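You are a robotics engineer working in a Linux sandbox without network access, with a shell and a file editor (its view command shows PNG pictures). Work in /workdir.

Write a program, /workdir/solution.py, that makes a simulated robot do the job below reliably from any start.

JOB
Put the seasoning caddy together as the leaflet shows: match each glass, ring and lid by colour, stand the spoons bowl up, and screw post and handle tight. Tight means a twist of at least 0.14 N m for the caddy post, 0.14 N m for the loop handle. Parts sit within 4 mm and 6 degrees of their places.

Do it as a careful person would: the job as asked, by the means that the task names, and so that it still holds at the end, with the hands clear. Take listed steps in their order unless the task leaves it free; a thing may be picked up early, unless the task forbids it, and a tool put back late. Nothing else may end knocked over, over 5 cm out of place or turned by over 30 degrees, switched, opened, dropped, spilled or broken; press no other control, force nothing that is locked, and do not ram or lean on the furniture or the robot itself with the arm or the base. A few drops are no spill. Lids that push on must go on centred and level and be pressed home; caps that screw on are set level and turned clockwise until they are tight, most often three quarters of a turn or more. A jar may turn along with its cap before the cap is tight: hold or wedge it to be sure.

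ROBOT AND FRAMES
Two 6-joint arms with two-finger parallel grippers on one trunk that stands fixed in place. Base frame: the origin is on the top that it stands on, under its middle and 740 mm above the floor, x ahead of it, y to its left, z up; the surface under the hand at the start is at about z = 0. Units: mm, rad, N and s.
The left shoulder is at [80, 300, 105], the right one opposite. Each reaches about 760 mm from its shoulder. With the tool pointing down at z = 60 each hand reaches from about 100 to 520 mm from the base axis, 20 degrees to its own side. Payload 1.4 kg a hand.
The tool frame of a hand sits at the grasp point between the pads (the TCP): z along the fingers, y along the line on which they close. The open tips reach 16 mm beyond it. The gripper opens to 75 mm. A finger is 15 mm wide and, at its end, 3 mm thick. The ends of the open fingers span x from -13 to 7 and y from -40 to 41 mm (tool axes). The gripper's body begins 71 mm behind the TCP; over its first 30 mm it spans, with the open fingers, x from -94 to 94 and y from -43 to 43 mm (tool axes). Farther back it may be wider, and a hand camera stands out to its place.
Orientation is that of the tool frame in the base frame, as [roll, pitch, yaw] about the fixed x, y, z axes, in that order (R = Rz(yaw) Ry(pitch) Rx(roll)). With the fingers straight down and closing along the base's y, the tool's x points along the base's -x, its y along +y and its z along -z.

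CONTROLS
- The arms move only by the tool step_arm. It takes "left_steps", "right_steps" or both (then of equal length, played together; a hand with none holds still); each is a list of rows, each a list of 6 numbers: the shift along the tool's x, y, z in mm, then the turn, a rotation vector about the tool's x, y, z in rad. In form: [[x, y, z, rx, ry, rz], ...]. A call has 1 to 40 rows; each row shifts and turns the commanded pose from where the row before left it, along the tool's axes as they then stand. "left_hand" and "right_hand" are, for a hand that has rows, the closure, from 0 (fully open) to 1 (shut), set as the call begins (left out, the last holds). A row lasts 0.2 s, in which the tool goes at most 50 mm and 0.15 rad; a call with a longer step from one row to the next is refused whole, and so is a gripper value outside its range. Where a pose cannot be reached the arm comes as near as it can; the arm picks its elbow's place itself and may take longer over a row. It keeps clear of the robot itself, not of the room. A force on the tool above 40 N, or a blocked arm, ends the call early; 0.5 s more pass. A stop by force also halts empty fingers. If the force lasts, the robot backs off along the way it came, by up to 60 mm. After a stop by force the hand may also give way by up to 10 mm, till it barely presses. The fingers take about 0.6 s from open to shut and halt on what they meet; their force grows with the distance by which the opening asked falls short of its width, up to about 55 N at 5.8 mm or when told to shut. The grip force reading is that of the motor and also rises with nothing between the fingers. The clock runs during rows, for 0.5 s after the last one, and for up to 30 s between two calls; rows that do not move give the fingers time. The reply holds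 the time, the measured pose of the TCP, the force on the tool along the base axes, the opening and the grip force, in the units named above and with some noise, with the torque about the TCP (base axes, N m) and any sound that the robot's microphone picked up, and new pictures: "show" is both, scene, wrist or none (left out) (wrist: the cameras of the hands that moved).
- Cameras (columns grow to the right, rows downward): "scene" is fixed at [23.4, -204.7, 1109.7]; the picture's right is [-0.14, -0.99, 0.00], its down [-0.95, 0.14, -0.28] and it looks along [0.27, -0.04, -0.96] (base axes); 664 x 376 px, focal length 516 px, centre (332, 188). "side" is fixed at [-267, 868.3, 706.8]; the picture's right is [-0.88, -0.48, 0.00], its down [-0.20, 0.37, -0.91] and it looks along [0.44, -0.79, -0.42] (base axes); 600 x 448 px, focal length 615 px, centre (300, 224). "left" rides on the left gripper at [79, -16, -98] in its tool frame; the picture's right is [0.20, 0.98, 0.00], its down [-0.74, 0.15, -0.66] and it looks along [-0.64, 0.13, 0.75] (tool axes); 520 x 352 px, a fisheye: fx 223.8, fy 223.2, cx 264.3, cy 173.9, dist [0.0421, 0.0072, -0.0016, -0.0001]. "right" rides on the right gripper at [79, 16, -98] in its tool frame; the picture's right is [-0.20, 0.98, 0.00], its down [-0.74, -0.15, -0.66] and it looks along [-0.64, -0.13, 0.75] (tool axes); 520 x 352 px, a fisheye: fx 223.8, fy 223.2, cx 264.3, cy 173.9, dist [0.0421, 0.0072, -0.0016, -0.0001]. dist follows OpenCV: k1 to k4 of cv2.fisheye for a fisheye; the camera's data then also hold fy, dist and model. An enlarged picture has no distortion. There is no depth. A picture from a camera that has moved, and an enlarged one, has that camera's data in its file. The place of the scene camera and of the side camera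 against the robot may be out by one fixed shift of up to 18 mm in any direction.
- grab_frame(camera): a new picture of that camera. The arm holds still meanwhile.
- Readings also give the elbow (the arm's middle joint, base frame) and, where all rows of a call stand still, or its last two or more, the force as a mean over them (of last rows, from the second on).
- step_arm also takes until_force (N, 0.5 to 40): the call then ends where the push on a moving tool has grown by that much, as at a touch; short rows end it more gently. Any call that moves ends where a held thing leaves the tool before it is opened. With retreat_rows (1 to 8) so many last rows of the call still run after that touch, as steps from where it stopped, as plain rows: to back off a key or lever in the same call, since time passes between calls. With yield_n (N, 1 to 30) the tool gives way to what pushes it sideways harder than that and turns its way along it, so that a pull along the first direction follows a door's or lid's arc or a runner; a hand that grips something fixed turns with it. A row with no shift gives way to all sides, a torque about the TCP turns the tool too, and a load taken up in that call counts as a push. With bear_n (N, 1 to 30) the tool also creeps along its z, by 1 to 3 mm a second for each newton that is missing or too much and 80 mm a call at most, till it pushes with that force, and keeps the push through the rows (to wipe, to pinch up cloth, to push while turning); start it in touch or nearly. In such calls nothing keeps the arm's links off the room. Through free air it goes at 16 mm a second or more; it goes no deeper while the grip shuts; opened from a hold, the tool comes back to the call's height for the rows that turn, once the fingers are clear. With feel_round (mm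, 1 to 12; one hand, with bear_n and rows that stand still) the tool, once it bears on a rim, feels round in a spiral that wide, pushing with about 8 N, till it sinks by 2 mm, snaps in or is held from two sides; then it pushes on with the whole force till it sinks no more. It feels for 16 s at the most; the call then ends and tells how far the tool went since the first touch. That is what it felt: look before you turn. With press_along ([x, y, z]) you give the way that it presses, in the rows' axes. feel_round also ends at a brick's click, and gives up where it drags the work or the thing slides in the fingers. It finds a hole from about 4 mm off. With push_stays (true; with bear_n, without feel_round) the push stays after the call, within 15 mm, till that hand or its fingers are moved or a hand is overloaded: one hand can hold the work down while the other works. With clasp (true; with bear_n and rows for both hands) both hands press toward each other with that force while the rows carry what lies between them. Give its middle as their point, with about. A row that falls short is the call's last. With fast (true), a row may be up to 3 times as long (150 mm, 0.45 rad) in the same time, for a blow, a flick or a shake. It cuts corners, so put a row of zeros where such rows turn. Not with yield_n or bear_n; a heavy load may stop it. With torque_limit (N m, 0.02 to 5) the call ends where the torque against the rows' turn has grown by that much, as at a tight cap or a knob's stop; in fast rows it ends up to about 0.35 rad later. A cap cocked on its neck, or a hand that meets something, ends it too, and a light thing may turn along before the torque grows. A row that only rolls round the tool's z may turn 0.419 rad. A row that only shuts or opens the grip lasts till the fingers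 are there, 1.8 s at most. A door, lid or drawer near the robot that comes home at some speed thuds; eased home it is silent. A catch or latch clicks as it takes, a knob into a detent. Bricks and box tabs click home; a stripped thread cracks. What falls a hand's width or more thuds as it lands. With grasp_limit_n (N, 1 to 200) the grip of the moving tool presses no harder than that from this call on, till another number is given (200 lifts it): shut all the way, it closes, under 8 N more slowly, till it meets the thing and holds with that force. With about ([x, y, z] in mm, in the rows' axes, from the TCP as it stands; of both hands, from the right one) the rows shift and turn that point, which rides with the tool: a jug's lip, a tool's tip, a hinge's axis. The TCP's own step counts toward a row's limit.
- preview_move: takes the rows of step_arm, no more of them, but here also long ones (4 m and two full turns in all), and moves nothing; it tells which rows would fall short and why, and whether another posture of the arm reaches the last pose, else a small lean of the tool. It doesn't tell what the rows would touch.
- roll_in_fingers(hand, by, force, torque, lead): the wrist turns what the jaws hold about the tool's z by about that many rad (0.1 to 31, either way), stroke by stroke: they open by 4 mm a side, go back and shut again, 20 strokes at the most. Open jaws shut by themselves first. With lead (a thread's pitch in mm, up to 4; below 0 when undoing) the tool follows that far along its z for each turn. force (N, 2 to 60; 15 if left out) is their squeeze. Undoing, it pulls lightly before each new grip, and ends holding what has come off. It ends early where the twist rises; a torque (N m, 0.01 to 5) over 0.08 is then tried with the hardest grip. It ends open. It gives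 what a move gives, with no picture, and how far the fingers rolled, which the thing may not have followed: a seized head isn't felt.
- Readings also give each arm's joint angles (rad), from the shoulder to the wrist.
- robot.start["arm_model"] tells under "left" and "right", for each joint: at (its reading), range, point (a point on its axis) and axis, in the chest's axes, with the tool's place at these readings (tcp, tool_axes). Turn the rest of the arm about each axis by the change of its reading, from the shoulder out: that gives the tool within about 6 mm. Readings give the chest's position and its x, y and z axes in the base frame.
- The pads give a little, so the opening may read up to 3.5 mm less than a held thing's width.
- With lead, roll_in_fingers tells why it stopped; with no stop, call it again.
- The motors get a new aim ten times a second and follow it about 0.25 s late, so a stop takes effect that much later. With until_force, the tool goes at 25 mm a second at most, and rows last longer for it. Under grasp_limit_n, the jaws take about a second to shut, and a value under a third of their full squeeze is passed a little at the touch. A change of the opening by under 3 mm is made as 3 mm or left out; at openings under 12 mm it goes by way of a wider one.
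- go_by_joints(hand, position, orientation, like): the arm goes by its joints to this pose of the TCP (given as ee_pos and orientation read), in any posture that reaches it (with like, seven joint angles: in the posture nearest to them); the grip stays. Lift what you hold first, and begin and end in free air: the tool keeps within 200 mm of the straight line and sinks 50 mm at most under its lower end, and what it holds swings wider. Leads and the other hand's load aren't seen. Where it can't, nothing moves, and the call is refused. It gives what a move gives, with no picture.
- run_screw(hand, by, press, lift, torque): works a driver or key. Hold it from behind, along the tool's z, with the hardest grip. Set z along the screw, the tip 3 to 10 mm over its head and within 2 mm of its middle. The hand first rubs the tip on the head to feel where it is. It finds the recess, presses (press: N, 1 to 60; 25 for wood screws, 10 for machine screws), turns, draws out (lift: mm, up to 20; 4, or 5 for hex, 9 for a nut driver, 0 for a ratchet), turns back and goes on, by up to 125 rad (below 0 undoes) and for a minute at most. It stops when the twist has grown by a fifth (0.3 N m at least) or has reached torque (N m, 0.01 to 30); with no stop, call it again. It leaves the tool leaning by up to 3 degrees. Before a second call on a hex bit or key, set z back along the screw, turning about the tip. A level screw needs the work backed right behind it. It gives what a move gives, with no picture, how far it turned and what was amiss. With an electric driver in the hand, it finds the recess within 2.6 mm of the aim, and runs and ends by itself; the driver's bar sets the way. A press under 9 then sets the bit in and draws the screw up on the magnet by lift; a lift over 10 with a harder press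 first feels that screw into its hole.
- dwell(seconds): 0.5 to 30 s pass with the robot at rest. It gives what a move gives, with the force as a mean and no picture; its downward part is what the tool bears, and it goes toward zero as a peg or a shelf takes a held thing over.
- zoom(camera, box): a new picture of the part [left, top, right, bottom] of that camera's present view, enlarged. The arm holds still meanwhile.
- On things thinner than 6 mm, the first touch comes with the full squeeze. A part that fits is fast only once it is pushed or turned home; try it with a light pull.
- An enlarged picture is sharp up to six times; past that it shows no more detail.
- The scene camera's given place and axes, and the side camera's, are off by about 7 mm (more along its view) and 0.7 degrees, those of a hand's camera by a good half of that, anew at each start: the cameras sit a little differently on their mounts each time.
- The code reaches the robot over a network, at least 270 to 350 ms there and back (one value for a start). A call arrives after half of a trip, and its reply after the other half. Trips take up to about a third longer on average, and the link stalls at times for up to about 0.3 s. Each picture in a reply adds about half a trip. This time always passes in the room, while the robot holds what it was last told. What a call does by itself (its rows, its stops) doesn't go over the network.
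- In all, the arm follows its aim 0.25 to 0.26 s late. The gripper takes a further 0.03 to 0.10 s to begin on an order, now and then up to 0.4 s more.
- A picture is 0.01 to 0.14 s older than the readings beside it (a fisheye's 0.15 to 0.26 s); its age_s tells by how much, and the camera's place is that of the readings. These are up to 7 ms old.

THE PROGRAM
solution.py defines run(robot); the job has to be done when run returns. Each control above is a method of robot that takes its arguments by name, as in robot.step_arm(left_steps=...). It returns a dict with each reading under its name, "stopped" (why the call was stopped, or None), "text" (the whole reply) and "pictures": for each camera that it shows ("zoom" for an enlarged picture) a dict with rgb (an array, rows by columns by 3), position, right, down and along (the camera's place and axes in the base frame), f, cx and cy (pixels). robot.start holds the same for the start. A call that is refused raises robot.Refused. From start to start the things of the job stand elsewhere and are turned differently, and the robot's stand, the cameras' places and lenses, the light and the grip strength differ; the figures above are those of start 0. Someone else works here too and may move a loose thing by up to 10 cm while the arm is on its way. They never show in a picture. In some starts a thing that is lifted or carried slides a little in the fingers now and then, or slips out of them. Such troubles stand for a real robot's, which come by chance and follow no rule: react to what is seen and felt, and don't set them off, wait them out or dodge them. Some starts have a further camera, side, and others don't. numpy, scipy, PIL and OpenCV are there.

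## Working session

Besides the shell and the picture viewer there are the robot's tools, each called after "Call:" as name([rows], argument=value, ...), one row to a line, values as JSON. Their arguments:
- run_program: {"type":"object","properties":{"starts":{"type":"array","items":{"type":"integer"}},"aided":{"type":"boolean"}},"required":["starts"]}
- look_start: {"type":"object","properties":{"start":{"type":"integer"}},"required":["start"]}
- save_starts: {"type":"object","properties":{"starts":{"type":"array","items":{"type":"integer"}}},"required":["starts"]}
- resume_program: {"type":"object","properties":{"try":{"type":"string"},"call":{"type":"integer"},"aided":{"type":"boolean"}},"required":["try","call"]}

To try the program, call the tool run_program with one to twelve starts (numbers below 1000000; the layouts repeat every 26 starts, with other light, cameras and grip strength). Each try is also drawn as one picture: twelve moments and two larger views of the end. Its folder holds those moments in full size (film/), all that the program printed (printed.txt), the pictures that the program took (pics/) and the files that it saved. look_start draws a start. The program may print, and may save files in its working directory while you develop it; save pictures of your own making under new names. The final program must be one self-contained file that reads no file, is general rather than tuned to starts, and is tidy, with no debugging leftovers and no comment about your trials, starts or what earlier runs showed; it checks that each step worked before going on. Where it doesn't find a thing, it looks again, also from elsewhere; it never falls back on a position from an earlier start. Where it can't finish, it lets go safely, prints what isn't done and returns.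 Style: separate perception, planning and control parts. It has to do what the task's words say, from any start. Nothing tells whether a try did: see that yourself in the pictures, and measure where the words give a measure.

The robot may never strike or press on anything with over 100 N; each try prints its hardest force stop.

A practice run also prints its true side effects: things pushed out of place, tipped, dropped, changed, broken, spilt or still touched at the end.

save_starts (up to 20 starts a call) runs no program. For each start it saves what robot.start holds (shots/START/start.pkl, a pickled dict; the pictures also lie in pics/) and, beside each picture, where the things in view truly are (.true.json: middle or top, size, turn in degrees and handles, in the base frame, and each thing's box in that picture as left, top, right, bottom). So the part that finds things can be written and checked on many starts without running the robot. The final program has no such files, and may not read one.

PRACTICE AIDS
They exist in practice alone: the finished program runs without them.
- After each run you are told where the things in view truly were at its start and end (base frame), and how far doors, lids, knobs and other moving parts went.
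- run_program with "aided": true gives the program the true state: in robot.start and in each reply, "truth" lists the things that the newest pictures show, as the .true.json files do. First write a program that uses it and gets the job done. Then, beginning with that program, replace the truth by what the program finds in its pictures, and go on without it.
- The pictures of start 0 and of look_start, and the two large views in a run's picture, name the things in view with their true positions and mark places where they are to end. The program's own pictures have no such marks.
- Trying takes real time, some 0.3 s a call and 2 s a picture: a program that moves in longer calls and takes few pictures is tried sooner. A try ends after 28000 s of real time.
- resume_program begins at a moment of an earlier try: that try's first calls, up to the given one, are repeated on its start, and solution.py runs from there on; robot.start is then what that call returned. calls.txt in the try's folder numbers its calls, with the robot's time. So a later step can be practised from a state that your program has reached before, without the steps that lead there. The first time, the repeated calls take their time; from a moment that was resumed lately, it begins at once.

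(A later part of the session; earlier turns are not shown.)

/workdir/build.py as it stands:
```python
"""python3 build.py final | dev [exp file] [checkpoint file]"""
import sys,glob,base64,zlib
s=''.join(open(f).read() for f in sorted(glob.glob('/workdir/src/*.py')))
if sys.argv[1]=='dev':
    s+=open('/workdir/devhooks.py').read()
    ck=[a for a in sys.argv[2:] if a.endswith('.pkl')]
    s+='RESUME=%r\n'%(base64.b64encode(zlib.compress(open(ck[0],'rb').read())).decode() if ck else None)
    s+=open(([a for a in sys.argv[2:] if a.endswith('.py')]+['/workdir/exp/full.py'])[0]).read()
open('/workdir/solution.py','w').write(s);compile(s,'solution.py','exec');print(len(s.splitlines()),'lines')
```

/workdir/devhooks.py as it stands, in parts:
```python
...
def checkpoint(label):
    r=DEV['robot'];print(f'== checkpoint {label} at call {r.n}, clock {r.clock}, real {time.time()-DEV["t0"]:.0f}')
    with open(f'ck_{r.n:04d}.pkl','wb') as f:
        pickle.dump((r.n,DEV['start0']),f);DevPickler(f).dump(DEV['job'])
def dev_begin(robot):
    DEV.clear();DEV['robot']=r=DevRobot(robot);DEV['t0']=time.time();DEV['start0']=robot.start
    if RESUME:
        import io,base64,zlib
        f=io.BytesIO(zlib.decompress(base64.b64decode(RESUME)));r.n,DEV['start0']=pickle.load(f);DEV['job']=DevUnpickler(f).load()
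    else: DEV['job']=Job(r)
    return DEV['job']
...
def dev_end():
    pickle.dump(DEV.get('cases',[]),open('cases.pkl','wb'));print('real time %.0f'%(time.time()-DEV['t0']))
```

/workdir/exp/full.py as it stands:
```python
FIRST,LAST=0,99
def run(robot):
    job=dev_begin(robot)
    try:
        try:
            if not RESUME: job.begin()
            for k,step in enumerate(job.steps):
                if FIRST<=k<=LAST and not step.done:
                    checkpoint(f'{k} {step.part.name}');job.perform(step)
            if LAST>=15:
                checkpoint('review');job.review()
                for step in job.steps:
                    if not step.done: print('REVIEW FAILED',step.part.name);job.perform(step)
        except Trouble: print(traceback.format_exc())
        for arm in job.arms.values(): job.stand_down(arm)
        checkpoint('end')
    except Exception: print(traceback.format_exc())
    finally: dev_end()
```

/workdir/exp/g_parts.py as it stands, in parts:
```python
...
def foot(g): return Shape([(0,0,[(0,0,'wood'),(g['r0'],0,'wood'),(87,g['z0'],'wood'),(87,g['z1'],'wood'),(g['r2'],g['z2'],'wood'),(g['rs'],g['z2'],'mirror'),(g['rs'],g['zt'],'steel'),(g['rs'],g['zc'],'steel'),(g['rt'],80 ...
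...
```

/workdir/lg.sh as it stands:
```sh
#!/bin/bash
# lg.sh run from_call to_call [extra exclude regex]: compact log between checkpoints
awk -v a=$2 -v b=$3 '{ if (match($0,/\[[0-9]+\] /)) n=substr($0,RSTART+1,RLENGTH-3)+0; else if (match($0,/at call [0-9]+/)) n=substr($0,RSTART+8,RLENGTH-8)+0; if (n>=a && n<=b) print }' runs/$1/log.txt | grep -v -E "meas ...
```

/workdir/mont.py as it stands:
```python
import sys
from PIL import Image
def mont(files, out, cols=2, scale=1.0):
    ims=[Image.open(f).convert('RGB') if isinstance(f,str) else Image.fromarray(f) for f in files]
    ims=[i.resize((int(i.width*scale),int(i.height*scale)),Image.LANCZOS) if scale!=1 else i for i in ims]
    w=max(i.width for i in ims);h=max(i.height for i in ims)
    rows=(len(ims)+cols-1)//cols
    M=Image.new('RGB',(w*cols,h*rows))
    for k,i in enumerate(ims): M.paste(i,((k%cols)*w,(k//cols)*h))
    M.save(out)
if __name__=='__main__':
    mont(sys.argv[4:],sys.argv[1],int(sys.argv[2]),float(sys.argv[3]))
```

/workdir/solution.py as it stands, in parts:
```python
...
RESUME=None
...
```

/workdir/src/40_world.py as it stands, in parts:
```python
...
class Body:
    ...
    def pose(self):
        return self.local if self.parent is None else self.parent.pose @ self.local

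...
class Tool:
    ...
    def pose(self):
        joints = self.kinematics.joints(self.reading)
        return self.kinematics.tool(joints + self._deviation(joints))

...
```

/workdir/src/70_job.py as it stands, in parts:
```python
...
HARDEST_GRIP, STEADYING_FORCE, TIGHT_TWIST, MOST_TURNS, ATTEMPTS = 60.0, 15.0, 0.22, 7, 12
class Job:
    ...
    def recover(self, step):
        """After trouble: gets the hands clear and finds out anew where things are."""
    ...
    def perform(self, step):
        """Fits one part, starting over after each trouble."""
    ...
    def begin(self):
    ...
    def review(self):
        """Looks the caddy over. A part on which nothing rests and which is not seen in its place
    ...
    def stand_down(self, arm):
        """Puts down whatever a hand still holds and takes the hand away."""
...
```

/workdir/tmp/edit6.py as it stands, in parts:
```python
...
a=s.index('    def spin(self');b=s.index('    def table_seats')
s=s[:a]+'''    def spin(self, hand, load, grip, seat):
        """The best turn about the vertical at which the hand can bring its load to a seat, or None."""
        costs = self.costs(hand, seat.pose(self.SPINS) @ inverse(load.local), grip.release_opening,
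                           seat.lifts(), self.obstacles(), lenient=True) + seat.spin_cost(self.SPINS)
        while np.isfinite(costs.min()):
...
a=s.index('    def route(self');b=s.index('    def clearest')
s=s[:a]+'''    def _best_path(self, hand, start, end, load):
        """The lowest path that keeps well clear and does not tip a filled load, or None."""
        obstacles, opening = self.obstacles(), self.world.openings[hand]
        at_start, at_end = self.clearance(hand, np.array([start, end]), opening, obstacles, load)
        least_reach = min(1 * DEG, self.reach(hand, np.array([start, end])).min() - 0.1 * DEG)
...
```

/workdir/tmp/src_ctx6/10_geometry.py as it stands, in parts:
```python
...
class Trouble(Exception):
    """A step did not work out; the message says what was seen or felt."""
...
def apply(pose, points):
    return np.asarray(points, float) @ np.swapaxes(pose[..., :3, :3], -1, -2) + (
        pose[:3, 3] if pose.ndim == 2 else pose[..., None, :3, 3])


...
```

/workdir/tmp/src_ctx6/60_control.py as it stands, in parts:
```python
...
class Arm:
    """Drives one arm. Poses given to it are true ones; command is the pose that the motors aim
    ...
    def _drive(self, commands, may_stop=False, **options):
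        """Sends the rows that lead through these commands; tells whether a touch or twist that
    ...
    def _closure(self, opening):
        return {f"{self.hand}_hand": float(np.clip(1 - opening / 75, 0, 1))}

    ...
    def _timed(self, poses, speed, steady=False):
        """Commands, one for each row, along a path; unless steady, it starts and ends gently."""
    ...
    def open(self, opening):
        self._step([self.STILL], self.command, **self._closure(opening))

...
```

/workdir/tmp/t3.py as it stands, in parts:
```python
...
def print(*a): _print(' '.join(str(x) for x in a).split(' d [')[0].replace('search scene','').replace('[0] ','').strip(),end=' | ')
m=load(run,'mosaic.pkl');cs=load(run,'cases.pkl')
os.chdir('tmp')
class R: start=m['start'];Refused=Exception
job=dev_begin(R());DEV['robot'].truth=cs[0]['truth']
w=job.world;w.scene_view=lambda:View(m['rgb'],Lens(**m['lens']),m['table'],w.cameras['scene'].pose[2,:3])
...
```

```bash
cd /workdir && cat > exp/drop.py <<'EOF'
DROP={'ring frame':.5,'glass':.4,'lid':.75,'spoon':.5};UPTO=99;ATTEMPTS=6
def install_drops(job):
    rng=np.random.default_rng(int(abs(job.world.foot.pose[0,3])*100)%9973)
    left={t.name:sum(p for k,p in DROP.items() if k in t.name)>rng.random() for t in job.world.things}
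    follow=Arm.follow
    def hooked(arm,poses,speed=150.,**kw):
        p=arm.load
        if p is not None and speed==100 and not kw and left.get(p.name,0)>0 and not RESUME and len(poses)>8:
            left[p.name]-=1;k=int(1+(len(poses)-7)*rng.random()**1.3)
            follow(arm,poses[:k+1],speed);arm.load=None
            arm._drive(arm._timed(poses[k:k+4],speed,True),**arm._closure(min(75,arm.opening+14)));arm.open(0.);arm.load=p
            print('DROPPED',p.name,'at',apply(p.pose,p.shape.centre),k,len(poses));checkpoint('dropped '+p.name)
            raise Trouble('dropped on purpose')
        return follow(arm,poses,speed,**kw)
    Arm.follow=hooked
def run(robot):
    job=dev_begin(robot)
    try:
        try:
            if not RESUME: job.begin()
            install_drops(job);failed=0
            for k,step in enumerate(job.steps):
                if k<=UPTO and not step.done and (step.seat.base is job.world.foot or any(s.done and s.part is step.seat.base for s in job.steps)):
                    checkpoint(f'{k} {step.part.name}')
                    if RESUME and any(a.load is not None for a in job.arms.values()): job.recover(step)
                    try: job.perform(step)
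                    except Trouble as t:
                        print('FAILED',t);failed+=1
                        for arm in job.arms.values(): job.stand_down(arm)
                        step.part.sure=True
            if UPTO>=15 and not failed:
                checkpoint('review');job.review()
                for step in job.steps:
                    if not step.done: print('REVIEW FAILED',step.part.name);job.perform(step)
        except Trouble: print(traceback.format_exc())
        for arm in job.arms.values(): job.stand_down(arm)
        checkpoint('end')
    except Exception: print(traceback.format_exc())
    finally: dev_end()
EOF
python3 build.py dev exp/drop.py; cp -r src tmp/src_ctx7
```

```text
2623 lines
```

Call:
run_program(starts=[4,7,8,10], aided=true)

```text
start 4: the program ran to its end; ended at 2199 s after 961 calls; force stops 0; side effects: none; picture: runs/024_start4/film.png
truly, at the start (base frame, mm): caddy foot middle [348.0, -126.0, 40.0], turned -78.0 degrees; chilli flakes glass middle [468.0, -279.0, 38.0], turned -78.0 degrees; red lid middle [477.0, -364.0, 15.0], turned -88.0 degrees; seasoning spoon middle [191.0, -547.0, 63.0], turned -69.0 degrees; sugar glass middle [348.0, -281.0, 38.0], turned -81.0 degrees; white lid middle [384.0, -397.0, 15.0], turned -95.0 degrees; seasoning spoon middle [247.0, -525.0, 63.0], turned -69.0 degrees; fish sauce glass middle [148.0, 48.0, 38.0], turned -52.0 degrees; yellow lid middle [237.0, 217.0, 15.0], turned -99.0 degrees; seasoning spoon middle [303.0, -503.0, 63.0], turned -69.0 degrees; vinegar glass middle [235.0, -288.0, 38.0], turned -76.0 degrees; green lid middle [253.0, -386.0, 15.0], turned -104.0 degrees; seasoning spoon middle [359.0, -482.0, 63.0],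 turned -69.0 degrees; ring frame middle [401.0, 85.0, 26.0], turned -95.0 degrees; caddy post middle [354.0, 328.0, 44.0], turned -112.0 degrees; loop handle middle [442.0, 292.0, 51.0], turned -112.0 degrees
truly, at the end (base frame, mm): caddy foot middle [347.0, -127.0, 40.0], turned -75.0 degrees; chilli flakes glass middle [382.0, -94.0, 54.0], turned -58.0 degrees; red lid middle [381.0, -94.0, 100.0], turned -98.0 degrees; seasoning spoon middle [283.0, -126.0, 78.0], turned 42.0 degrees; sugar glass middle [380.0, -163.0, 54.0], turned -133.0 degrees; white lid middle [380.0, -162.0, 100.0], turned -95.0 degrees; seasoning spoon middle [295.0, -275.0, 4.0], turned -65.0 degrees; fish sauce glass middle [315.0, -159.0, 54.0], turned -151.0 degrees; yellow lid middle [314.0, -158.0, 100.0], turned -115.0 degrees; seasoning spoon middle [268.0, -411.0, 4.0], turned -92.0 degrees; vinegar glass middle [313.0, -96.0, 54.0], turned 143.0 degrees; green lid middle [313.0, -97.0, 100.0], turned 4.0 degrees; seasoning spoon middle [410.0, -128.0, 78.0], turned 81.0 degrees; ring frame middle [347.0, -127.0, 42.0], turned -91.0 degrees; caddy post middle [347.0, -127.0, 100.0], turned 176.0 degrees; loop handle middle [347.0, -127.0, 159.0], turned -159.0 degrees

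start 7: the program ran to its end; ended at 2577 s after 1005 calls; force stops 0; side effects: none; picture: runs/024_start7/film.png
truly, at the start (base frame, mm): caddy foot middle [385.0, 10.0, 40.0], turned -66.0 degrees; chilli flakes glass middle [433.0, -193.0, 38.0], turned -116.0 degrees; red lid middle [532.0, -281.0, 15.0], turned -86.0 degrees; seasoning spoon middle [257.0, -428.0, 63.0], turned -72.0 degrees; sugar glass middle [298.0, -191.0, 38.0], turned -74.0 degrees; white lid middle [406.0, -279.0, 15.0], turned -90.0 degrees; seasoning spoon middle [314.0, -409.0, 63.0], turned -72.0 degrees; fish sauce glass middle [155.0, 82.0, 38.0], turned -117.0 degrees; yellow lid middle [194.0, 294.0, 15.0], turned -70.0 degrees; seasoning spoon middle [371.0, -390.0, 63.0], turned -72.0 degrees; vinegar glass middle [191.0, -160.0, 38.0], turned -119.0 degrees; green lid middle [180.0, -273.0, 15.0], turned -83.0 degrees; seasoning spoon middle [428.0, -371.0, 63.0], turned -72.0 degrees; ring frame middle [399.0, 240.0, 26.0], turned -87.0 degrees; caddy post middle [373.0, 395.0, 44.0], turned -89.0 degrees; loop handle middle [468.0, 397.0, 51.0], turned -89.0 degrees
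truly, at the end (base frame, mm): caddy foot middle [385.0, 10.0, 40.0], turned -66.0 degrees; chilli flakes glass middle [416.0, 45.0, 54.0], turned -9.0 degrees; red lid middle [499.0, -140.0, 16.0], turned -110.0 degrees; seasoning spoon middle [320.0, 7.0, 78.0], turned 49.0 degrees; sugar glass middle [420.0, -20.0, 54.0], turned -2.0 degrees; white lid middle [420.0, -19.0, 100.0], turned -84.0 degrees; seasoning spoon middle [388.0, -54.0, 78.0], turned 17.0 degrees; fish sauce glass middle [354.0, -25.0, 54.0], turned -157.0 degrees; yellow lid middle [354.0, -25.0, 100.0], turned -45.0 degrees; seasoning spoon middle [380.0, 74.0, 78.0], turned 34.0 degrees; vinegar glass middle [349.0, 41.0, 54.0], turned 138.0 degrees; green lid middle [349.0, 42.0, 100.0], turned -112.0 degrees; seasoning spoon middle [448.0, 14.0, 78.0], turned 63.0 degrees; ring frame middle [384.0, 10.0, 42.0], turned -87.0 degrees; caddy post middle [385.0, 10.0, 100.0], turned -167.0 degrees; loop handle middle [385.0, 10.0, 159.0], turned -131.0 degrees

start 8: the program ran to its end; ended at 2008 s after 846 calls; force stops 0; side effects: none; picture: runs/024_start8/film.png
truly, at the start (base frame, mm): caddy foot middle [364.0, -128.0, 40.0], turned -76.0 degrees; chilli flakes glass middle [402.0, -293.0, 38.0], turned -87.0 degrees; red lid middle [447.0, -387.0, 15.0], turned -101.0 degrees; seasoning spoon middle [249.0, -496.0, 63.0], turned -108.0 degrees; sugar glass middle [329.0, -300.0, 38.0], turned -90.0 degrees; white lid middle [360.0, -403.0, 15.0], turned -100.0 degrees; seasoning spoon middle [306.0, -514.0, 63.0], turned -108.0 degrees; fish sauce glass middle [169.0, 39.0, 38.0], turned -52.0 degrees; yellow lid middle [200.0, 192.0, 15.0],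 turned -89.0 degrees; seasoning spoon middle [363.0, -533.0, 63.0], turned -108.0 degrees; vinegar glass middle [166.0, -219.0, 38.0], turned -87.0 degrees; green lid middle [183.0, -331.0, 15.0], turned -84.0 degrees; seasoning spoon middle [420.0, -552.0, 63.0], turned -108.0 degrees; ring frame middle [376.0, 115.0, 26.0], turned -93.0 degrees; caddy post middle [381.0, 304.0, 44.0], turned -105.0 degrees; loop handle middle [472.0, 279.0, 51.0], turned -105.0 degrees
truly, at the end (base frame, mm): caddy foot middle [366.0, -128.0, 40.0], turned -74.0 degrees; chilli flakes glass middle [398.0, -96.0, 54.0], turned -112.0 degrees; red lid middle [397.0, -95.0, 100.0], turned -56.0 degrees; seasoning spoon middle [302.0, -127.0, 78.0], turned 27.0 degrees; sugar glass middle [399.0, -163.0, 54.0], turned 138.0 degrees; white lid middle [399.0, -162.0, 100.0], turned -9.0 degrees; seasoning spoon middle [365.0, -191.0, 78.0], turned 16.0 degrees; fish sauce glass middle [334.0, -160.0, 54.0], turned -54.0 degrees; yellow lid middle [334.0, -160.0, 100.0], turned -120.0 degrees; seasoning spoon middle [367.0, -63.0, 78.0], turned 34.0 degrees; vinegar glass middle [334.0, -95.0, 54.0], turned -84.0 degrees; green lid middle [334.0, -94.0, 100.0], turned -31.0 degrees; seasoning spoon middle [431.0, -129.0, 78.0], turned 57.0 degrees; ring frame middle [366.0, -128.0, 42.0], turned -91.0 degrees; caddy post middle [366.0, -128.0, 100.0], turned -178.0 degrees; loop handle middle [366.0, -128.0, 159.0], turned -149.0 degrees

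start 10: the program ran to its end; ended at 1966 s after 834 calls; force stops 0; side effects: none; picture: runs/024_start10/film.png
truly, at the start (base frame, mm): caddy foot middle [330.0, 25.0, 40.0], turned -77.0 degrees; chilli flakes glass middle [419.0, -206.0, 38.0], turned -117.0 degrees; red lid middle [510.0, -310.0, 15.0], turned -109.0 degrees; seasoning spoon middle [251.0, -422.0, 63.0], turned -79.0 degrees; sugar glass middle [325.0, -143.0, 38.0], turned -122.0 degrees; white lid middle [373.0, -291.0, 15.0], turned -82.0 degrees; seasoning spoon middle [310.0, -411.0, 63.0], turned -79.0 degrees; fish sauce glass middle [253.0, 193.0, 38.0], turned -89.0 degrees; yellow lid middle [234.0, 321.0, 15.0], turned -65.0 degrees; seasoning spoon middle [369.0, -400.0, 63.0], turned -79.0 degrees; vinegar glass middle [136.0, -111.0, 38.0], turned -100.0 degrees; green lid middle [153.0, -204.0, 15.0], turned -85.0 degrees; seasoning spoon middle [428.0, -389.0, 63.0], turned -79.0 degrees; ring frame middle [376.0, 244.0, 26.0], turned -92.0 degrees; caddy post middle [177.0, 430.0, 44.0], turned -90.0 degrees; loop handle middle [272.0, 429.0, 51.0], turned -90.0 degrees
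truly, at the end (base frame, mm): caddy foot middle [329.0, 24.0, 40.0], turned -75.0 degrees; chilli flakes glass middle [361.0, 56.0, 54.0], turned -83.0 degrees; red lid middle [361.0, 56.0, 100.0], turned -11.0 degrees; seasoning spoon middle [393.0, 23.0, 78.0], turned 75.0 degrees; sugar glass middle [361.0, -8.0, 54.0], turned -52.0 degrees; white lid middle [361.0, -8.0, 100.0], turned -37.0 degrees; seasoning spoon middle [329.0, -39.0, 78.0], turned 31.0 degrees; fish sauce glass middle [297.0, -8.0, 54.0], turned -114.0 degrees; yellow lid middle [297.0, -7.0, 100.0], turned -94.0 degrees; seasoning spoon middle [330.0, 88.0, 78.0], turned 30.0 degrees; vinegar glass middle [297.0, 56.0, 54.0], turned -159.0 degrees; green lid middle [297.0, 56.0, 100.0], turned -12.0 degrees; seasoning spoon middle [597.0, -200.0, 7.0], turned -56.0 degrees; ring frame middle [330.0, 24.0, 42.0], turned -90.0 degrees; caddy post middle [329.0, 24.0, 100.0], turned 109.0 degrees; loop handle middle [329.0, 24.0, 159.0], turned -133.0 degrees
```

```bash
cd /workdir; for s in 4 7 8 10; do echo "=== $s"; grep -E "^(DROPPED|Trouble|FAILED|REVIEW|Traceback|pick|== checkpoint [0-9er])|left the tool" runs/024_start$s/log.txt | grep -v "TEXT" | sed -E 's/Grip\(point=//; s/, along=.*barred=\([^)]*\)\)//; s/== checkpoint/##/; s/, real.*//; s/ +/ /g' | cut -c1-110 | awk '{printf "%s%s", (/^##/?"\n":" | "), $0}' | cut -c1-900; echo; done
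```

```text
=== 4

## 0 ring frame at call 9, clock 14.5 | pick ring frame right (0, 0, 43.5), width=27 37 30 7.7
## 1 post at call 36, clock 91.3 | pick post left (0, 0, 32), width=22 3 35 4.2
## 2 yellow glass at call 144, clock 355.1 | pick yellow glass right (0, 0, 58), width=54 75 20 3.5 | Trouble: the yellow glass is not seen where it should be. | pick yellow glass right (0, 0, 58), width=54 123 20 3.9
## 3 red glass at call 184, clock 453.0 | pick red glass right (0, 0, 58), width=54 3 15 3.5
## 4 white glass at call 209, clock 505.9 | pick white glass right (0, 0, 58), width=54 4 15 6.2
## 5 green glass at call 238, clock 567.8 | pick green glass left (0, 0, 58), width=54 -73 45 5.9 | DROPPED green glass at [ 214.73 -216.38 80.76] 2 46 | Trouble: dropped on purpose. | pick green glass right (0, 0, 58), width=53.5 105 -30 14.7
## 6 yellow lid at call 296, clock 728.9 | pick yellow lid right (0, 0, 22), width=19 70 30 6.1 | DROPPED yellow lid at [ 262.6 -161.15 131.46] 53 67 | Trouble: dropped on purpose. | pick yellow lid right (0, 0, 22), width=19 10 25 5.8
## 7 red lid at call 340, clock 824.1 | pick red lid right (0, 0, 22), width=19 -9 20 5.5 | Trouble: the red lid has slipped out of the fingers. | pick red lid right (0, 0, 22), width=19 42 20 6.0
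## 8 white lid at call 387, clock 926.0 | pick white lid right (0, 0, 22), width=19 -17 20 5.4 | DROPPED white lid at [ 405.6 -306.49 133. ] 15 34 | Trouble: dropped on purpose. | pick white lid right (0, 0, 22), width=19 36 15 5.7
## 9 green lid at call 434, clock 1022.3 | pick green lid right (0, 0, 22), width=19 -4 15 5.5 | DROPPED green lid at [ 277.18 -315.04 154.18] 17 55 | Trouble: dropped on purpose. | pick green lid right (0, 0, 22), width=19 -60 15 5.9
## 10 loop handle at call 482, clock 1127.0 | pick loop handle left (0, 0, 41), width=58 337 45 4.5 | Trouble: the loop handle is not seen where it should be. | pick loop handle right (0, 0, 41), width=9 11 25 4.8 | Trouble: the loop handle is not seen where it should be. | pick loop handle left (0, 0, 41), width=58 282 45 5.8
## 11 spoon 4 at call 709, clock 1650.8 | pick spoon 4 right (0, 0, 65), width=8.7 291 35 8.6
## 12 spoon 3 at call 739, clock 1721.8 | pick spoon 3 right (0, 0, 65), width=8.7 291 25 7.2 | DROPPED spoon 3 at [ 385.53 -445.03 270.63] 22 84 | Trouble: dropped on purpose. | pick spoon 2 right (0, 0, 65), width=8.7 291 25 7.0 | Trouble: the spoon 2 stops 11 mm short of its place. | Trouble: the spoon 2 stops 14 mm short of its place. | Trouble: the spoon 2 stops 9 mm short of its place. | Trouble: the spoon 2 stops 9 mm short of its place. | Trouble: the spoon 2 stops 8 mm short of its place. | FAILED the spoon 2 could not be fitted | Trouble: there is no place for the spoon 2. | Trouble: there is no place for the spoon 2. | Trouble: there is no place for the spoon 2.
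## 13 spoon 3 at call 884, clock 2044.2 | Trouble: the spoon 2 is not seen where it should be. | Trouble: no hand can bring the spoon 2 to its place. | Trouble: no hand can bring the spoon 2 to its place. | Trouble: no hand can bring the spoon 2 to its place. | Trouble: no hand can bring the spoon 2 to its place. | Trouble: no hand can bring the spoon 2 to its place. | FAILED the spoon 2 could not be fitted
## 14 spoon 1 at call 934, clock 2112.3 | pick spoon 1 right (0, 0, 65), width=8.7 291 25 7.4
## end at call 961, clock 2198.4

=== 7

## 0 ring frame at call 16, clock 33.6 | pick ring frame left (0, 0, 43.5), width=27 -31 20 7.0 | DROPPED ring frame at [414.06 162.25 145.71] 11 29 | Trouble: dropped on purpose. | pick ring frame left (0, 0, 43.5), width=27 -68 20 8.2
## 1 post at call 66, clock 147.4 | pick post left (0, 0, 32), width=22 16 20 3.3
## 2 red glass at call 184, clock 406.0 | pick red glass right (0, 0, 58), width=54 16 25 5.6 | DROPPED red glass at [ 440.5 -232.6 101.33] 2 41 | Trouble: dropped on purpose. | pick red glass right (0, 0, 22), width=53.5 358 35 18.0 | Trouble: there is no place for the red glass. | pick red glass left (0, 0, 58), width=53.5 -110 -20 14.2
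## 3 white glass at call 264, clock 663.1 | pick white glass right (0, 0, 58), width=54 24 35 5.1
## 4 yellow glass at call 287, clock 723.9 | pick yellow glass right (0, 0, 58), width=54 76 20 3.5
## 5 green glass at call 311, clock 780.2 | pick green glass left (0, 0, 58), width=54 -74 30 4.4 | DROPPED green glass at [157.83 -40.87 74.99] 5 41 | Trouble: dropped on purpose. | pick green glass left (0, 0, 46), width=53.5 264 50 10.6 | pick green glass left (0, 0, 58), width=54 -26 30 4.9
## 6 red lid at call 385, clock 998.2 | pick red lid right (0, 0, 22), width=19 2 30 6.0 | DROPPED red lid at [ 519.65 -108.04 152.44] 23 47 | Trouble: dropped on purpose. | pick red lid right (0, 0, 22), width=19 50 25 7.6 | Trouble: the red lid is not seen where it should be. | pick red lid right (0, 0, 22), width=19 89 25 9.2 | Trouble: the red lid is not seen where it should be. | pick red lid right (0, 0, 22), width=19 33 50 9.8 | Trouble: the red lid is not seen where it should be. | pick red lid right (0, 0, 22), width=19 83 50 12.2 | Trouble: the red lid is not seen where it should be. | pick red lid right (0, 0, 22), width=19 55 50 13.8 | Trouble: the red lid is not seen where it should be. | FAILED the red lid could not be fitted
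## 7 white lid at call 583, clock 1579.2 | pick white lid right (0, 0, 22), width=19 3 25 5.7 | DROPPED white lid at [444.59 -64.61 135.35] 29 37 | Trouble: dropped on purpose. | pick white lid right (0, 0, 22), width=19 58 25 5.9
## 8 yellow lid at call 633, clock 1686.8 | pick yellow lid left (0, 0, 22), width=19 -73 20 6.7
## 9 green lid at call 654, clock 1744.1 | pick green lid left (0, 0, 22), width=19 -108 45 7.9 | DROPPED green lid at [115.81 39.03 78.79] 21 77 | Trouble: dropped on purpose. | pick green lid right (0, 0, 22), width=19 78 20 5.6
## 10 loop handle at call 708, clock 1878.7 | pick loop handle left (0, 0, 41), width=58 1 30 3.0
## 11 spoon 4 at call 871, clock 2222.6 | pick spoon 4 right (0, 0, 65), width=8.7 288 35 8.2
## 12 spoon 3 at call 900, clock 2299.0 | pick spoon 3 right (0, 0, 65), width=8.7 288 30 7.1
## 13 spoon 2 at call 930, clock 2385.0 | pick spoon 2 right (0, 0, 65), width=8.7 289 30 8.5 | DROPPED spoon 2 at [ 404.04 -250.31 129.2 ] 31 61 | Trouble: dropped on purpose. | pick spoon 2 right (0, 0, 65), width=8.7 354 20 8.0
## 14 spoon 1 at call 980, clock 2506.4 | pick spoon 1 right (0, 0, 65), width=8.7 289 25 7.1
## end at call 1005, clock 2576.8

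=== 8

## 0 ring frame at call 9, clock 14.5 | pick ring frame right (0, 0, 43.5), width=27 40 25 7.3
## 1 post at call 28, clock 72.5 | pick post left (0, 0, 32), width=22 -1 35 4.2
## 2 yellow glass at call 140, clock 346.7 | pick yellow glass right (0, 0, 58), width=54 71 20 3.5 | Trouble: the yellow glass is not seen where it should be. | pick yellow glass right (0, 0, 58), width=54 19 20 3.8
## 3 red glass at call 173, clock 419.9 | pick red glass right (0, 0, 58), width=54 1 15 3.5 | DROPPED red glass at [ 425.1 -131.21 164.28] 21 34 | Trouble: dropped on purpose. | pick red glass right (0, 0, 58), width=54 60 20 5.1
## 4 white glass at call 218, clock 528.1 | pick white glass right (0, 0, 58), width=54 0 15 6.5 | DROPPED white glass at [ 379.88 -244.86 112.36] 10 24 | Trouble: dropped on purpose. | pick white glass right (0, 0, 46), width=53.5 -9 5 8.2 | pick white glass right (0, 0, 46), width=53.5 -85 -30 9.6 | pick white glass right (0, 0, 58), width=54 63 15 6.6 | Trouble: the right arm was stopped: stopped in row 6 (right hand): the held thing left the tool; the commanded | Trouble: the white glass has slipped out of the fingers. | pick white glass right (0, 0, 58), width=54 114 15 7.1
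## 5 green glass at call 338, clock 827.1 | pick green glass left (0, 0, 58), width=54 -78 30 4.8 | DROPPED green glass at [259.12 -78.04 109.55] 21 35 | Trouble: dropped on purpose. | pick green glass left (0, 0, 58), width=54 -25 30 5.0
## 6 yellow lid at call 394, clock 978.8 | pick yellow lid right (0, 0, 22), width=19 73 20 5.7 | DROPPED yellow lid at [ 272.62 -184.89 124.26] 53 64 | Trouble: dropped on purpose. | pick yellow lid right (0, 0, 22), width=19 14 15 5.5
## 7 red lid at call 442, clock 1093.7 | pick red lid right (0, 0, 22), width=19 -13 20 5.5
## 8 white lid at call 462, clock 1139.0 | pick white lid right (0, 0, 22), width=19 -20 20 5.4 | DROPPED white lid at [ 359.46 -407.02 125.36] 3 37 | Trouble: dropped on purpose. | pick white lid right (0, 0, 22), width=19 -70 15 6.0
## 9 green lid at call 511, clock 1235.7 | pick green lid right (0, 0, 22), width=19 -74 15 6.4 | DROPPED green lid at [ 245.86 -237.53 99.96] 26 56 | Trouble: dropped on purpose. | pick green lid right (0, 0, 22), width=19 46 15 5.7
## 10 loop handle at call 558, clock 1338.8 | pick loop handle left (0, 0, 41), width=58 344 45 4.5
## 11 spoon 4 at call 715, clock 1672.3 | pick spoon 4 right (0, 0, 65), width=8.7 268 30 9.6
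## 12 spoon 3 at call 743, clock 1742.4 | pick spoon 3 right (0, 0, 65), width=8.7 251 35 9.5
## 13 spoon 2 at call 770, clock 1816.0 | pick spoon 2 right (0, 0, 65), width=8.7 251 20 8.8
## 14 spoon 1 at call 793, clock 1877.5 | pick spoon 1 right (0, 0, 65), width=8.7 251 30 7.6 | DROPPED spoon 1 at [ 294.78 -372.03 127.83] 23 68 | Trouble: dropped on purpose. | pick spoon 1 right (0, 0, 65), width=8.7 300 30 7.2
## review at call 838, clock 1984.6
## end at call 846, clock 2007.8

=== 10

## 0 ring frame at call 8, clock 14.5 | pick ring frame left (0, 0, 43.5), width=27 -30 15 6.9 | Trouble: the ring frame has slipped out of the fingers. | pick ring frame left (0, 0, 43.5), width=27 -72 15 7.7
## 1 post at call 55, clock 133.7 | pick post left (0, 0, 32), width=22 90 15 3.5
## 2 red glass at call 153, clock 360.8 | pick red glass right (0, 0, 58), width=54 16 20 3.6
## 3 green glass at call 176, clock 417.1 | pick green glass left (0, 0, 58), width=54 -80 20 3.5 | DROPPED green glass at [245.54 108.92 118.81] 39 46 | Trouble: dropped on purpose. | pick green glass right (0, 0, 58), width=54 99 35 5.2
## 4 white glass at call 226, clock 563.6 | pick white glass right (0, 0, 58), width=54 32 30 4.5
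## 5 yellow glass at call 252, clock 621.4 | pick yellow glass right (0, 0, 58), width=54 70 35 5.1
## 6 red lid at call 273, clock 668.9 | pick red lid right (0, 0, 22), width=19 1 25 5.7 | DROPPED red lid at [ 514.73 -296.05 134.77] 4 51 | Trouble: dropped on purpose. | pick red lid right (0, 0, 22), width=19 -49 25 6.3 | Trouble: the red lid stops 6 mm short of its place.
## 7 green lid at call 351, clock 841.0 | pick green lid left (0, 0, 22), width=19 -119 30 6.3 | DROPPED green lid at [254.99 100.42 129.69] 60 67 | Trouble: dropped on purpose. | pick green lid left (0, 0, 22), width=19 -45 20 5.4
## 8 white lid at call 400, clock 967.2 | pick white lid right (0, 0, 22), width=19 3 20 5.5 | DROPPED white lid at [ 272.91 -185.6 101.79] 23 52 | Trouble: dropped on purpose. | pick white lid right (0, 0, 22), width=19 55 20 5.8 | Trouble: the white lid is not seen where it should be. | pick white lid left (0, 0, 22), width=19 -69 20 5.5
## 9 yellow lid at call 468, clock 1134.5 | pick yellow lid left (0, 0, 22), width=19 -40 15 5.8 | DROPPED yellow lid at [208.73 89.84 155.3 ] 40 55 | Trouble: dropped on purpose. | pick yellow lid right (0, 0, 22), width=19 74 20 5.5
## 10 loop handle at call 514, clock 1241.2 | pick loop handle left (0, 0, 41), width=58 1 25 2.9
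## 11 spoon 4 at call 668, clock 1552.1 | pick spoon 4 right (0, 0, 65), width=8.7 283 35 9.4 | DROPPED spoon 4 at [ 503.38 -237.24 290.43] 30 95 | Trouble: dropped on purpose. | pick spoon 3 right (0, 0, 65), width=8.7 284 35 9.3
## 12 spoon 4 at call 720, clock 1690.0 | pick spoon 2 right (0, 0, 65), width=8.7 283 25 7.6 | DROPPED spoon 2 at [ 360.5 -368.33 125.64] 10 75 | Trouble: dropped on purpose. | pick spoon 1 right (0, 0, 65), width=8.7 283 25 7.4
## 13 spoon 4 at call 774, clock 1815.0 | Trouble: no hand can bring the spoon 4 to its place. | Trouble: no hand can bring the spoon 4 to its place. | Trouble: no hand can bring the spoon 4 to its place. | Trouble: no hand can bring the spoon 4 to its place. | Trouble: no hand can bring the spoon 4 to its place. | Trouble: no hand can bring the spoon 4 to its place. | FAILED the spoon 4 could not be fitted
## 14 spoon 2 at call 797, clock 1829.2 | pick spoon 2 right (0, 0, 52), width=8.7 60 -30 15.8
## end at call 834, clock 1965.5
```

```bash
cd /workdir && W=170 ./lg.sh 024_start4 739 830 "lid:|foot:|frame:|rack" | cut -c1-170 | head -70
```

```text
 [739] right spoon 4: q 0.82 d [-0.3 0.5 -0.1] [0. -0.3 -1.6] m1 s0.5 T[410 -128 78] y80 t0 err[1.5 -2.5 -1.9]
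offset [-0.33 0.31 0.04] s0.5
== checkpoint 12 spoon 3 at call 739, clock 1721.8, real 2265
pick spoon 3 right G(0, 0, 65),8.7 291 25 7.2
 [742] right spoon 3: q 0.81 d [0.4 0.4 -0.1] [1.1 0.9 -1.3] m0 s1.4 T[303 -503 63] y-69 t0 err[-2.1 -1.3 -0.7]
 [744] right spoon 3: q 0.85 d [0.9 -0.1 -0.2] [-0.1 0.3 0.2] m3 s1.4 T[303 -503 63] y-69 t0 err[-1.7 -1.5 -0.7]
grip error [-0.2 -1.79 -2.17 -0. -0.01 0.]
width 7.4 40.9
 [748] right spoon 3: q 0.86 d [0.5 0.4 0.9] [-0.7 0.2 0.6] m2 s1.0 T[298 -502 100] y-69 t2 err[-0.6 -0.8 1.7]
 [750] TEXT heard: thud
DROPPED spoon 3 at [385.53 -445.03 270.63] 22 84
== checkpoint dropped spoon 3 at call 751, clock 1756.0, real 2301
Trouble: dropped on purpose.
 [761] search scene spoon 3: q 0.23 0.25 0.45 0.22 0.86 0.39 0.68 0.54 0.35 0.29 0.16 0.11 c [0.14 0.16 0.27 0.15 0.54 0.42 0.28 0.5 0.06 0.18 0.29 0.11] a [0.69 0.66 0.6
 [764] search right spoon 3: q 0.13 0.07 0.77 0.15 0.79 0.17 c [0.43 0.12 0.93 0.5 0.93 0.52] a [0.91 0.66 0.95 0.85 0.95 0.86] d [-7.4 45.9 -0.5] [-0.3 27.6 0.5] m27 s89
 [766] right spoon 3: q 0.83 d [-0.3 -1. 0.4] [-0.8 -0.7 1.6] m2 s88.8 T[268 -411 4] y-92 t90 err[-1.3 -1.6 0.5]
pick spoon 2 right G(0, 0, 65),8.7 291 25 7.0
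 [769] right spoon 2: q 0.78 d [-0.5 0.5 0.] [0.9 0.2 -2.1] m0 s1.0 T[246 -525 63] y-69 t0 err[-1.8 -2. -0.7]
 [771] right spoon 2: q 0.72 d [0.3 0.1 0.3] [-0.1 -0.3 0.8] m1 s0.8 T[246 -525 63] y-69 t0 err[-1.7 -2.2 -0.6]
grip error [-0.55 -1.07 1.14 0. -0.01 0.01]
width 7.4 40.4
 [776] right spoon 2: q 0.83 d [-0.2 -0.5 1.6] [0.1 0.4 0.4] m2 s0.1 T[243 -525 102] y-69 t1 err[-1.8 -3.1 2.5]
 [779] right spoon 2: q 0.89 d [1.6 1.5 -1.4] [-0.2 1.5 0.2] m7 s0.8 T[345 -44 132] y31 t1 err[5.5 -2.5 -3.]
offset [1.36 20.62 52.36] s0.8
 [782] right spoon 2: q 0.91 d [-0.5 -0.4 0.4] [0.1 -0.3 0.1] m0 s0.2 T[343 -63 121] y31 t2 err[5.6 -2.3 -2.9]
offset [-1.11 1.19 41.44] s0.2
 [785] right spoon 2: q 0.83 d [-0.6 -0.5 0.6] [0.1 -0.4 -0.] m0 s0.2 T[346 -63 118] y31 t2 err[4.6 -3. -2.1]
offset [0.9 0.47 39.23] s0.2
 [787] right spoon 2: q 0.78 d [-0.5 -0.4 0.1] [0.1 -0.4 0.] m0 s0.7 T[345 -64 111] y31 t2 err[4.8 -1.5 -2.1]
offset [1.32 0.74 32.24] s0.7
pressed to 32.2
 [790] right spoon 2: q 0.84 d [-0.3 -0.3 0.5] [0.2 -0.5 0.1] m1 s2.3 T[348 -62 111] y31 t4 err[4.9 -2.2 -2.7]
offset [5.74 2.92 31.64] s2.3
pressed to 31.6
 [793] right spoon 2: q 0.89 d [-0.7 -0.6 1.] [0.1 -0.6 0.] m2 s2.6 T[350 -61 111] y32 t6 err[5. -2. -3.]
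offset [8.14 4.47 31.42] s2.6
pressed to 31.4
Trouble: the spoon 2 stops 11 mm short of its place.
 [798] right spoon 2: q 0.86 d [-1.9 -1.7 0.7] [0.4 -2. 0.] m5 s2.5 T[343 -49 138] y36 t9 err[5.4 -1.5 -2.9]
offset [-2.44 13.82 58.52] s2.5
 [801] right spoon 2: q 0.77 d [-0.8 -0.6 0.4] [0.1 -0.6 0.2] m1 s0.2 T[344 -61 121] y37 t6 err[5.1 -3.1 -2.5]
offset [-0.65 3.2 41.86] s0.2
 [803] right spoon 2: q 0.71 d [-0.5 -0.5 0.] [0.1 -0.4 0.] m0 s0.3 T[344 -64 119] y37 t7 err[5.3 -3.2 -1.7]
offset [-0.61 -0.29 40.67] s0.3
 [805] right spoon 2: q 0.74 d [-0.3 -0.1 1.5] [-0. -0.2 0.1] m3 s0.9 T[347 -62 111] y44 t9 err[6. -2.8 -1.5]
offset [3.81 2.6 32.79] s0.9
pressed to 32.8
 [808] right spoon 2: q 0.70 d [-1.1 -0.9 1.7] [0.1 -0.8 -0.] m4 s1.5 T[352 -59 110] y48 t14 err[5.3 -3.1 0.1]
offset [8.75 5.66 33.47] s1.5
pressed to 33.5
 [811] right spoon 2: q 0.72 d [-1.3 -1.1 0.3] [0.1 -1. 0.] m1 s2.5 T[353 -59 110] y49 t15 err[4.9 -2.8 0.2]
offset [10. 6.5 33.57] s2.5
pressed to 33.6
Trouble: the spoon 2 stops 14 mm short of its place.
 [816] right spoon 2: q 0.69 d [-2.3 -1.3 0.1] [0.1 -2.1 0.1] m1 s2.0 T[345 -45 137] y45 t18 err[5.3 -3.5 -0.7]
offset [-1.73 17.49 59.67] s2.0
 [819] right spoon 2: q 0.78 d [-0.4 -0.2 -0.] [0.1 -0.4 -0.] m0 s0.1 T[345 -63 119] y44 t15 err[4.7 -2.9 0.3]
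offset [-0.17 0.89 42.61] s0.1
 [821] right spoon 2: q 0.76 d [-0.5 -0.3 0.3] [-0. -0.2 0.1] m0 s0.8 T[347 -61 108] y45 t18 err[4.7 -3.5 -0.2]
offset [2.54 2.75 31.1] s0.8
pressed to 31.1
 [824] right spoon 2: q 0.94 d [-0.6 -0.3 0.6] [-0.1 0. 0.1] m1 s1.8 T[349 -60 107] y45 t20 err[4.7 -3.4 0.1]
offset [5.25 4.39 30.41] s1.8
pressed to 30.4
 [827] right spoon 2: q 0.91 d [-0.9 -0.6 1.] [-0.1 -0.2 0.1] m2 s2.5 T[352 -59 106] y45 t24 err[4.6 -2.7 -0.]
offset [8.77 6.57 29.33] s2.5
pressed to 29.3
Trouble: the spoon 2 stops 9 mm short of its place.
```

```bash
cd /workdir && python3 mont.py tmp/o.jpg 3 0.8 runs/024_start4/v07{82,85,87,90,93}.jpg runs/024_start4/v0811.jpg; W=170 ./lg.sh 024_start4 779 790 | cut -c1-170 | head -50
```

```text
 [779] right red lid: q 0.74 d [0.2 -1.3 0.3] [-0. 0. -0.7] m1 s0.4 T[382 -93 100] y-98 t0 err[1.4 -5. 0.1]
 [779] right white lid: q 0.81 d [-0.3 -0.7 1.6] [-0.1 0.1 0.1] m12 s0.6 T[380 -162 100] y-95 t0 err[1.6 -4.2 -0.3]
 [779] right green lid: q 0.80 d [-0.2 -0.3 0.4] [-0.1 0. 0.1] m1 s0.6 T[313 -94 100] y7 t0 err[2.4 -4.1 -0.2]
 [779] right yellow lid: q 0.84 d [-0.3 -0.1 0.9] [0.2 0.1 0.] m5 s0.6 T[314 -158 100] y-115 t0 err[2.2 -3.5 0.]
 [779] right ring frame: q 0.82 d [-0.5 0.1 0.7] [0.1 0. -0.] m2 s0.4 T[347 -127 42] y-91 t0 err[1.5 -3.6 0.1]
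 [779] right foot: q 0.96 d [-0.2 0.2 0.6] [0.1 0. 0.] m1 s0.4 T[348 -127 40] y-75 t0 err[1.5 -3.1 0.1]
 [779] right spoon 2: q 0.89 d [1.6 1.5 -1.4] [-0.2 1.5 0.2] m7 s0.8 T[345 -44 132] y31 t1 err[5.5 -2.5 -3.]
offset [1.36 20.62 52.36] s0.8
 [782] right red lid: q 0.89 d [0.3 -1. -0.4] [-0. 0.1 -0.8] m1 s0.4 T[382 -93 100] y-98 t0 err[1.3 -4.6 -0.2]
 [782] right white lid: q 0.93 d [-0.1 -0. -0.1] [-0. 0. -0.] m0 s0.6 T[380 -162 100] y-95 t0 err[1.6 -4. -0.5]
 [782] right green lid: q 0.93 d [0.6 -0.2 0.3] [0. -0.1 -0.1] m6 s0.6 T[313 -94 100] y7 t0 err[2.4 -4.1 -0.1]
 [782] right yellow lid: q 0.90 d [0. -0.1 0.1] [-0. 0.1 0.] m1 s0.6 T[314 -158 100] y-115 t0 err[2.2 -3.6 0.1]
 [782] right ring frame: q 0.83 d [-0.2 0. 0.2] [0.1 0. 0.1] m1 s0.4 T[347 -127 42] y-91 t0 err[1.4 -3.7 0.1]
 [782] right foot: q 1.00 d [-0.7 -0.2 1.3] [0.1 -0. -0.3] m7 s0.4 T[348 -127 40] y-75 t0 err[1.4 -3.3 0.1]
 [782] right spoon 2: q 0.91 d [-0.5 -0.4 0.4] [0.1 -0.3 0.1] m0 s0.2 T[343 -63 121] y31 t2 err[5.6 -2.3 -2.9]
offset [-1.11 1.19 41.44] s0.2
 [785] right red lid: q 0.90 d [-0. 0.3 0.] [-0. 0.1 0.2] m0 s0.5 T[382 -93 100] y-98 t0 err[1.3 -4.4 -0.4]
 [785] right white lid: q 0.93 d [0. 0.1 -0.] [-0.1 0. 0.] m0 s0.6 T[380 -162 100] y-95 t0 err[1.5 -4. -0.6]
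 [785] right green lid: q 0.95 d [0.2 0. 0.2] [0. -0. -0.] m1 s0.6 T[313 -94 100] y7 t0 err[2.4 -4.1 -0.1]
 [785] right yellow lid: q 0.93 d [-0. -0. 0.] [0. 0.1 0.] m0 s0.6 T[314 -158 100] y-115 t0 err[2.1 -3.5 0.]
 [785] right ring frame: q 0.84 d [-0.2 0.1 0.2] [0.1 0. 0.1] m1 s0.4 T[347 -127 42] y-91 t0 err[1.4 -3.7 0.1]
 [785] right foot: q 1.00 d [-0.6 -0.1 1.2] [0.2 -0. -0.1] m5 s0.4 T[348 -127 40] y-75 t0 err[1.3 -3.3 0.1]
 [785] right spoon 2: q 0.83 d [-0.6 -0.5 0.6] [0.1 -0.4 -0.] m0 s0.2 T[346 -63 118] y31 t2 err[4.6 -3. -2.1]
offset [0.9 0.47 39.23] s0.2
 [787] right red lid: q 0.93 d [-0.9 0.9 -0.2] [0. 0.1 1.2] m1 s0.5 T[382 -93 100] y-98 t0 err[0.5 -3.5 -0.5]
 [787] right white lid: q 0.84 d [-1. 0.1 -0.2] [0. 0. -1.] m0 s0.6 T[380 -162 100] y-95 t0 err[1.1 -3.1 -0.7]
 [787] right green lid: q 0.94 d [0. -0. 0.2] [0.1 -0.1 -0.] m1 s0.6 T[313 -94 100] y7 t0 err[2.2 -3.4 -0.2]
 [787] right yellow lid: q 0.90 d [-0. -0.1 0.] [0. -0. 0.] m0 s0.6 T[314 -158 100] y-115 t0 err[1.9 -2.8 -0.]
 [787] right ring frame: q 0.81 d [-0.1 0.1 0.2] [0.1 0. 0.2] m1 s0.4 T[347 -127 42] y-91 t0 err[1.1 -3.1 0.1]
 [787] right foot: q 0.98 d [-0.5 -0.1 1.1] [0.1 0. -0.4] m5 s0.4 T[348 -127 40] y-75 t0 err[1. -2.7 0.1]
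 [787] right spoon 2: q 0.78 d [-0.5 -0.4 0.1] [0.1 -0.4 0.] m0 s0.7 T[345 -64 111] y31 t2 err[4.8 -1.5 -2.1]
offset [1.32 0.74 32.24] s0.7
pressed to 32.2
 [790] right red lid: q 0.97 d [-0.4 -0.3 -0.3] [-0.1 0. 0.] m0 s0.5 T[382 -93 100] y-98 t0 err[0.9 -3.7 -0.6]
 [790] right white lid: q 0.88 d [-0. -0.1 -0.1] [0. -0. -0.] m0 s0.6 T[380 -162 100] y-95 t0 err[1.2 -3.2 -0.8]
 [790] right green lid: q 0.95 d [0.1 -0.1 0.1] [0.1 -0. -0.] m1 s0.7 T[313 -94 100] y7 t0 err[2.1 -3.5 -0.2]
 [790] right yellow lid: q 0.92 d [0.1 -0.1 -0.] [0.1 -0. 0.] m0 s0.6 T[314 -158 100] y-115 t0 err[1.9 -2.9 -0.1]
 [790] right ring frame: q 0.78 d [-0.1 0.1 0.1] [0. -0. 0.1] m0 s0.4 T[347 -127 42] y-91 t0 err[1.1 -3.1 0.1]
 [790] right foot: q 0.96 d [-0.2 0. 0.6] [-0. 0. -0.] m1 s0.4 T[348 -127 40] y-75 t0 err[1.1 -2.8 0.1]
 [790] right spoon 2: q 0.84 d [-0.3 -0.3 0.5] [0.2 -0.5 0.1] m1 s2.3 T[348 -62 111] y31 t4 err[4.9 -2.2 -2.7]
offset [5.74 2.92 31.64] s2.3
pressed to 31.6
```

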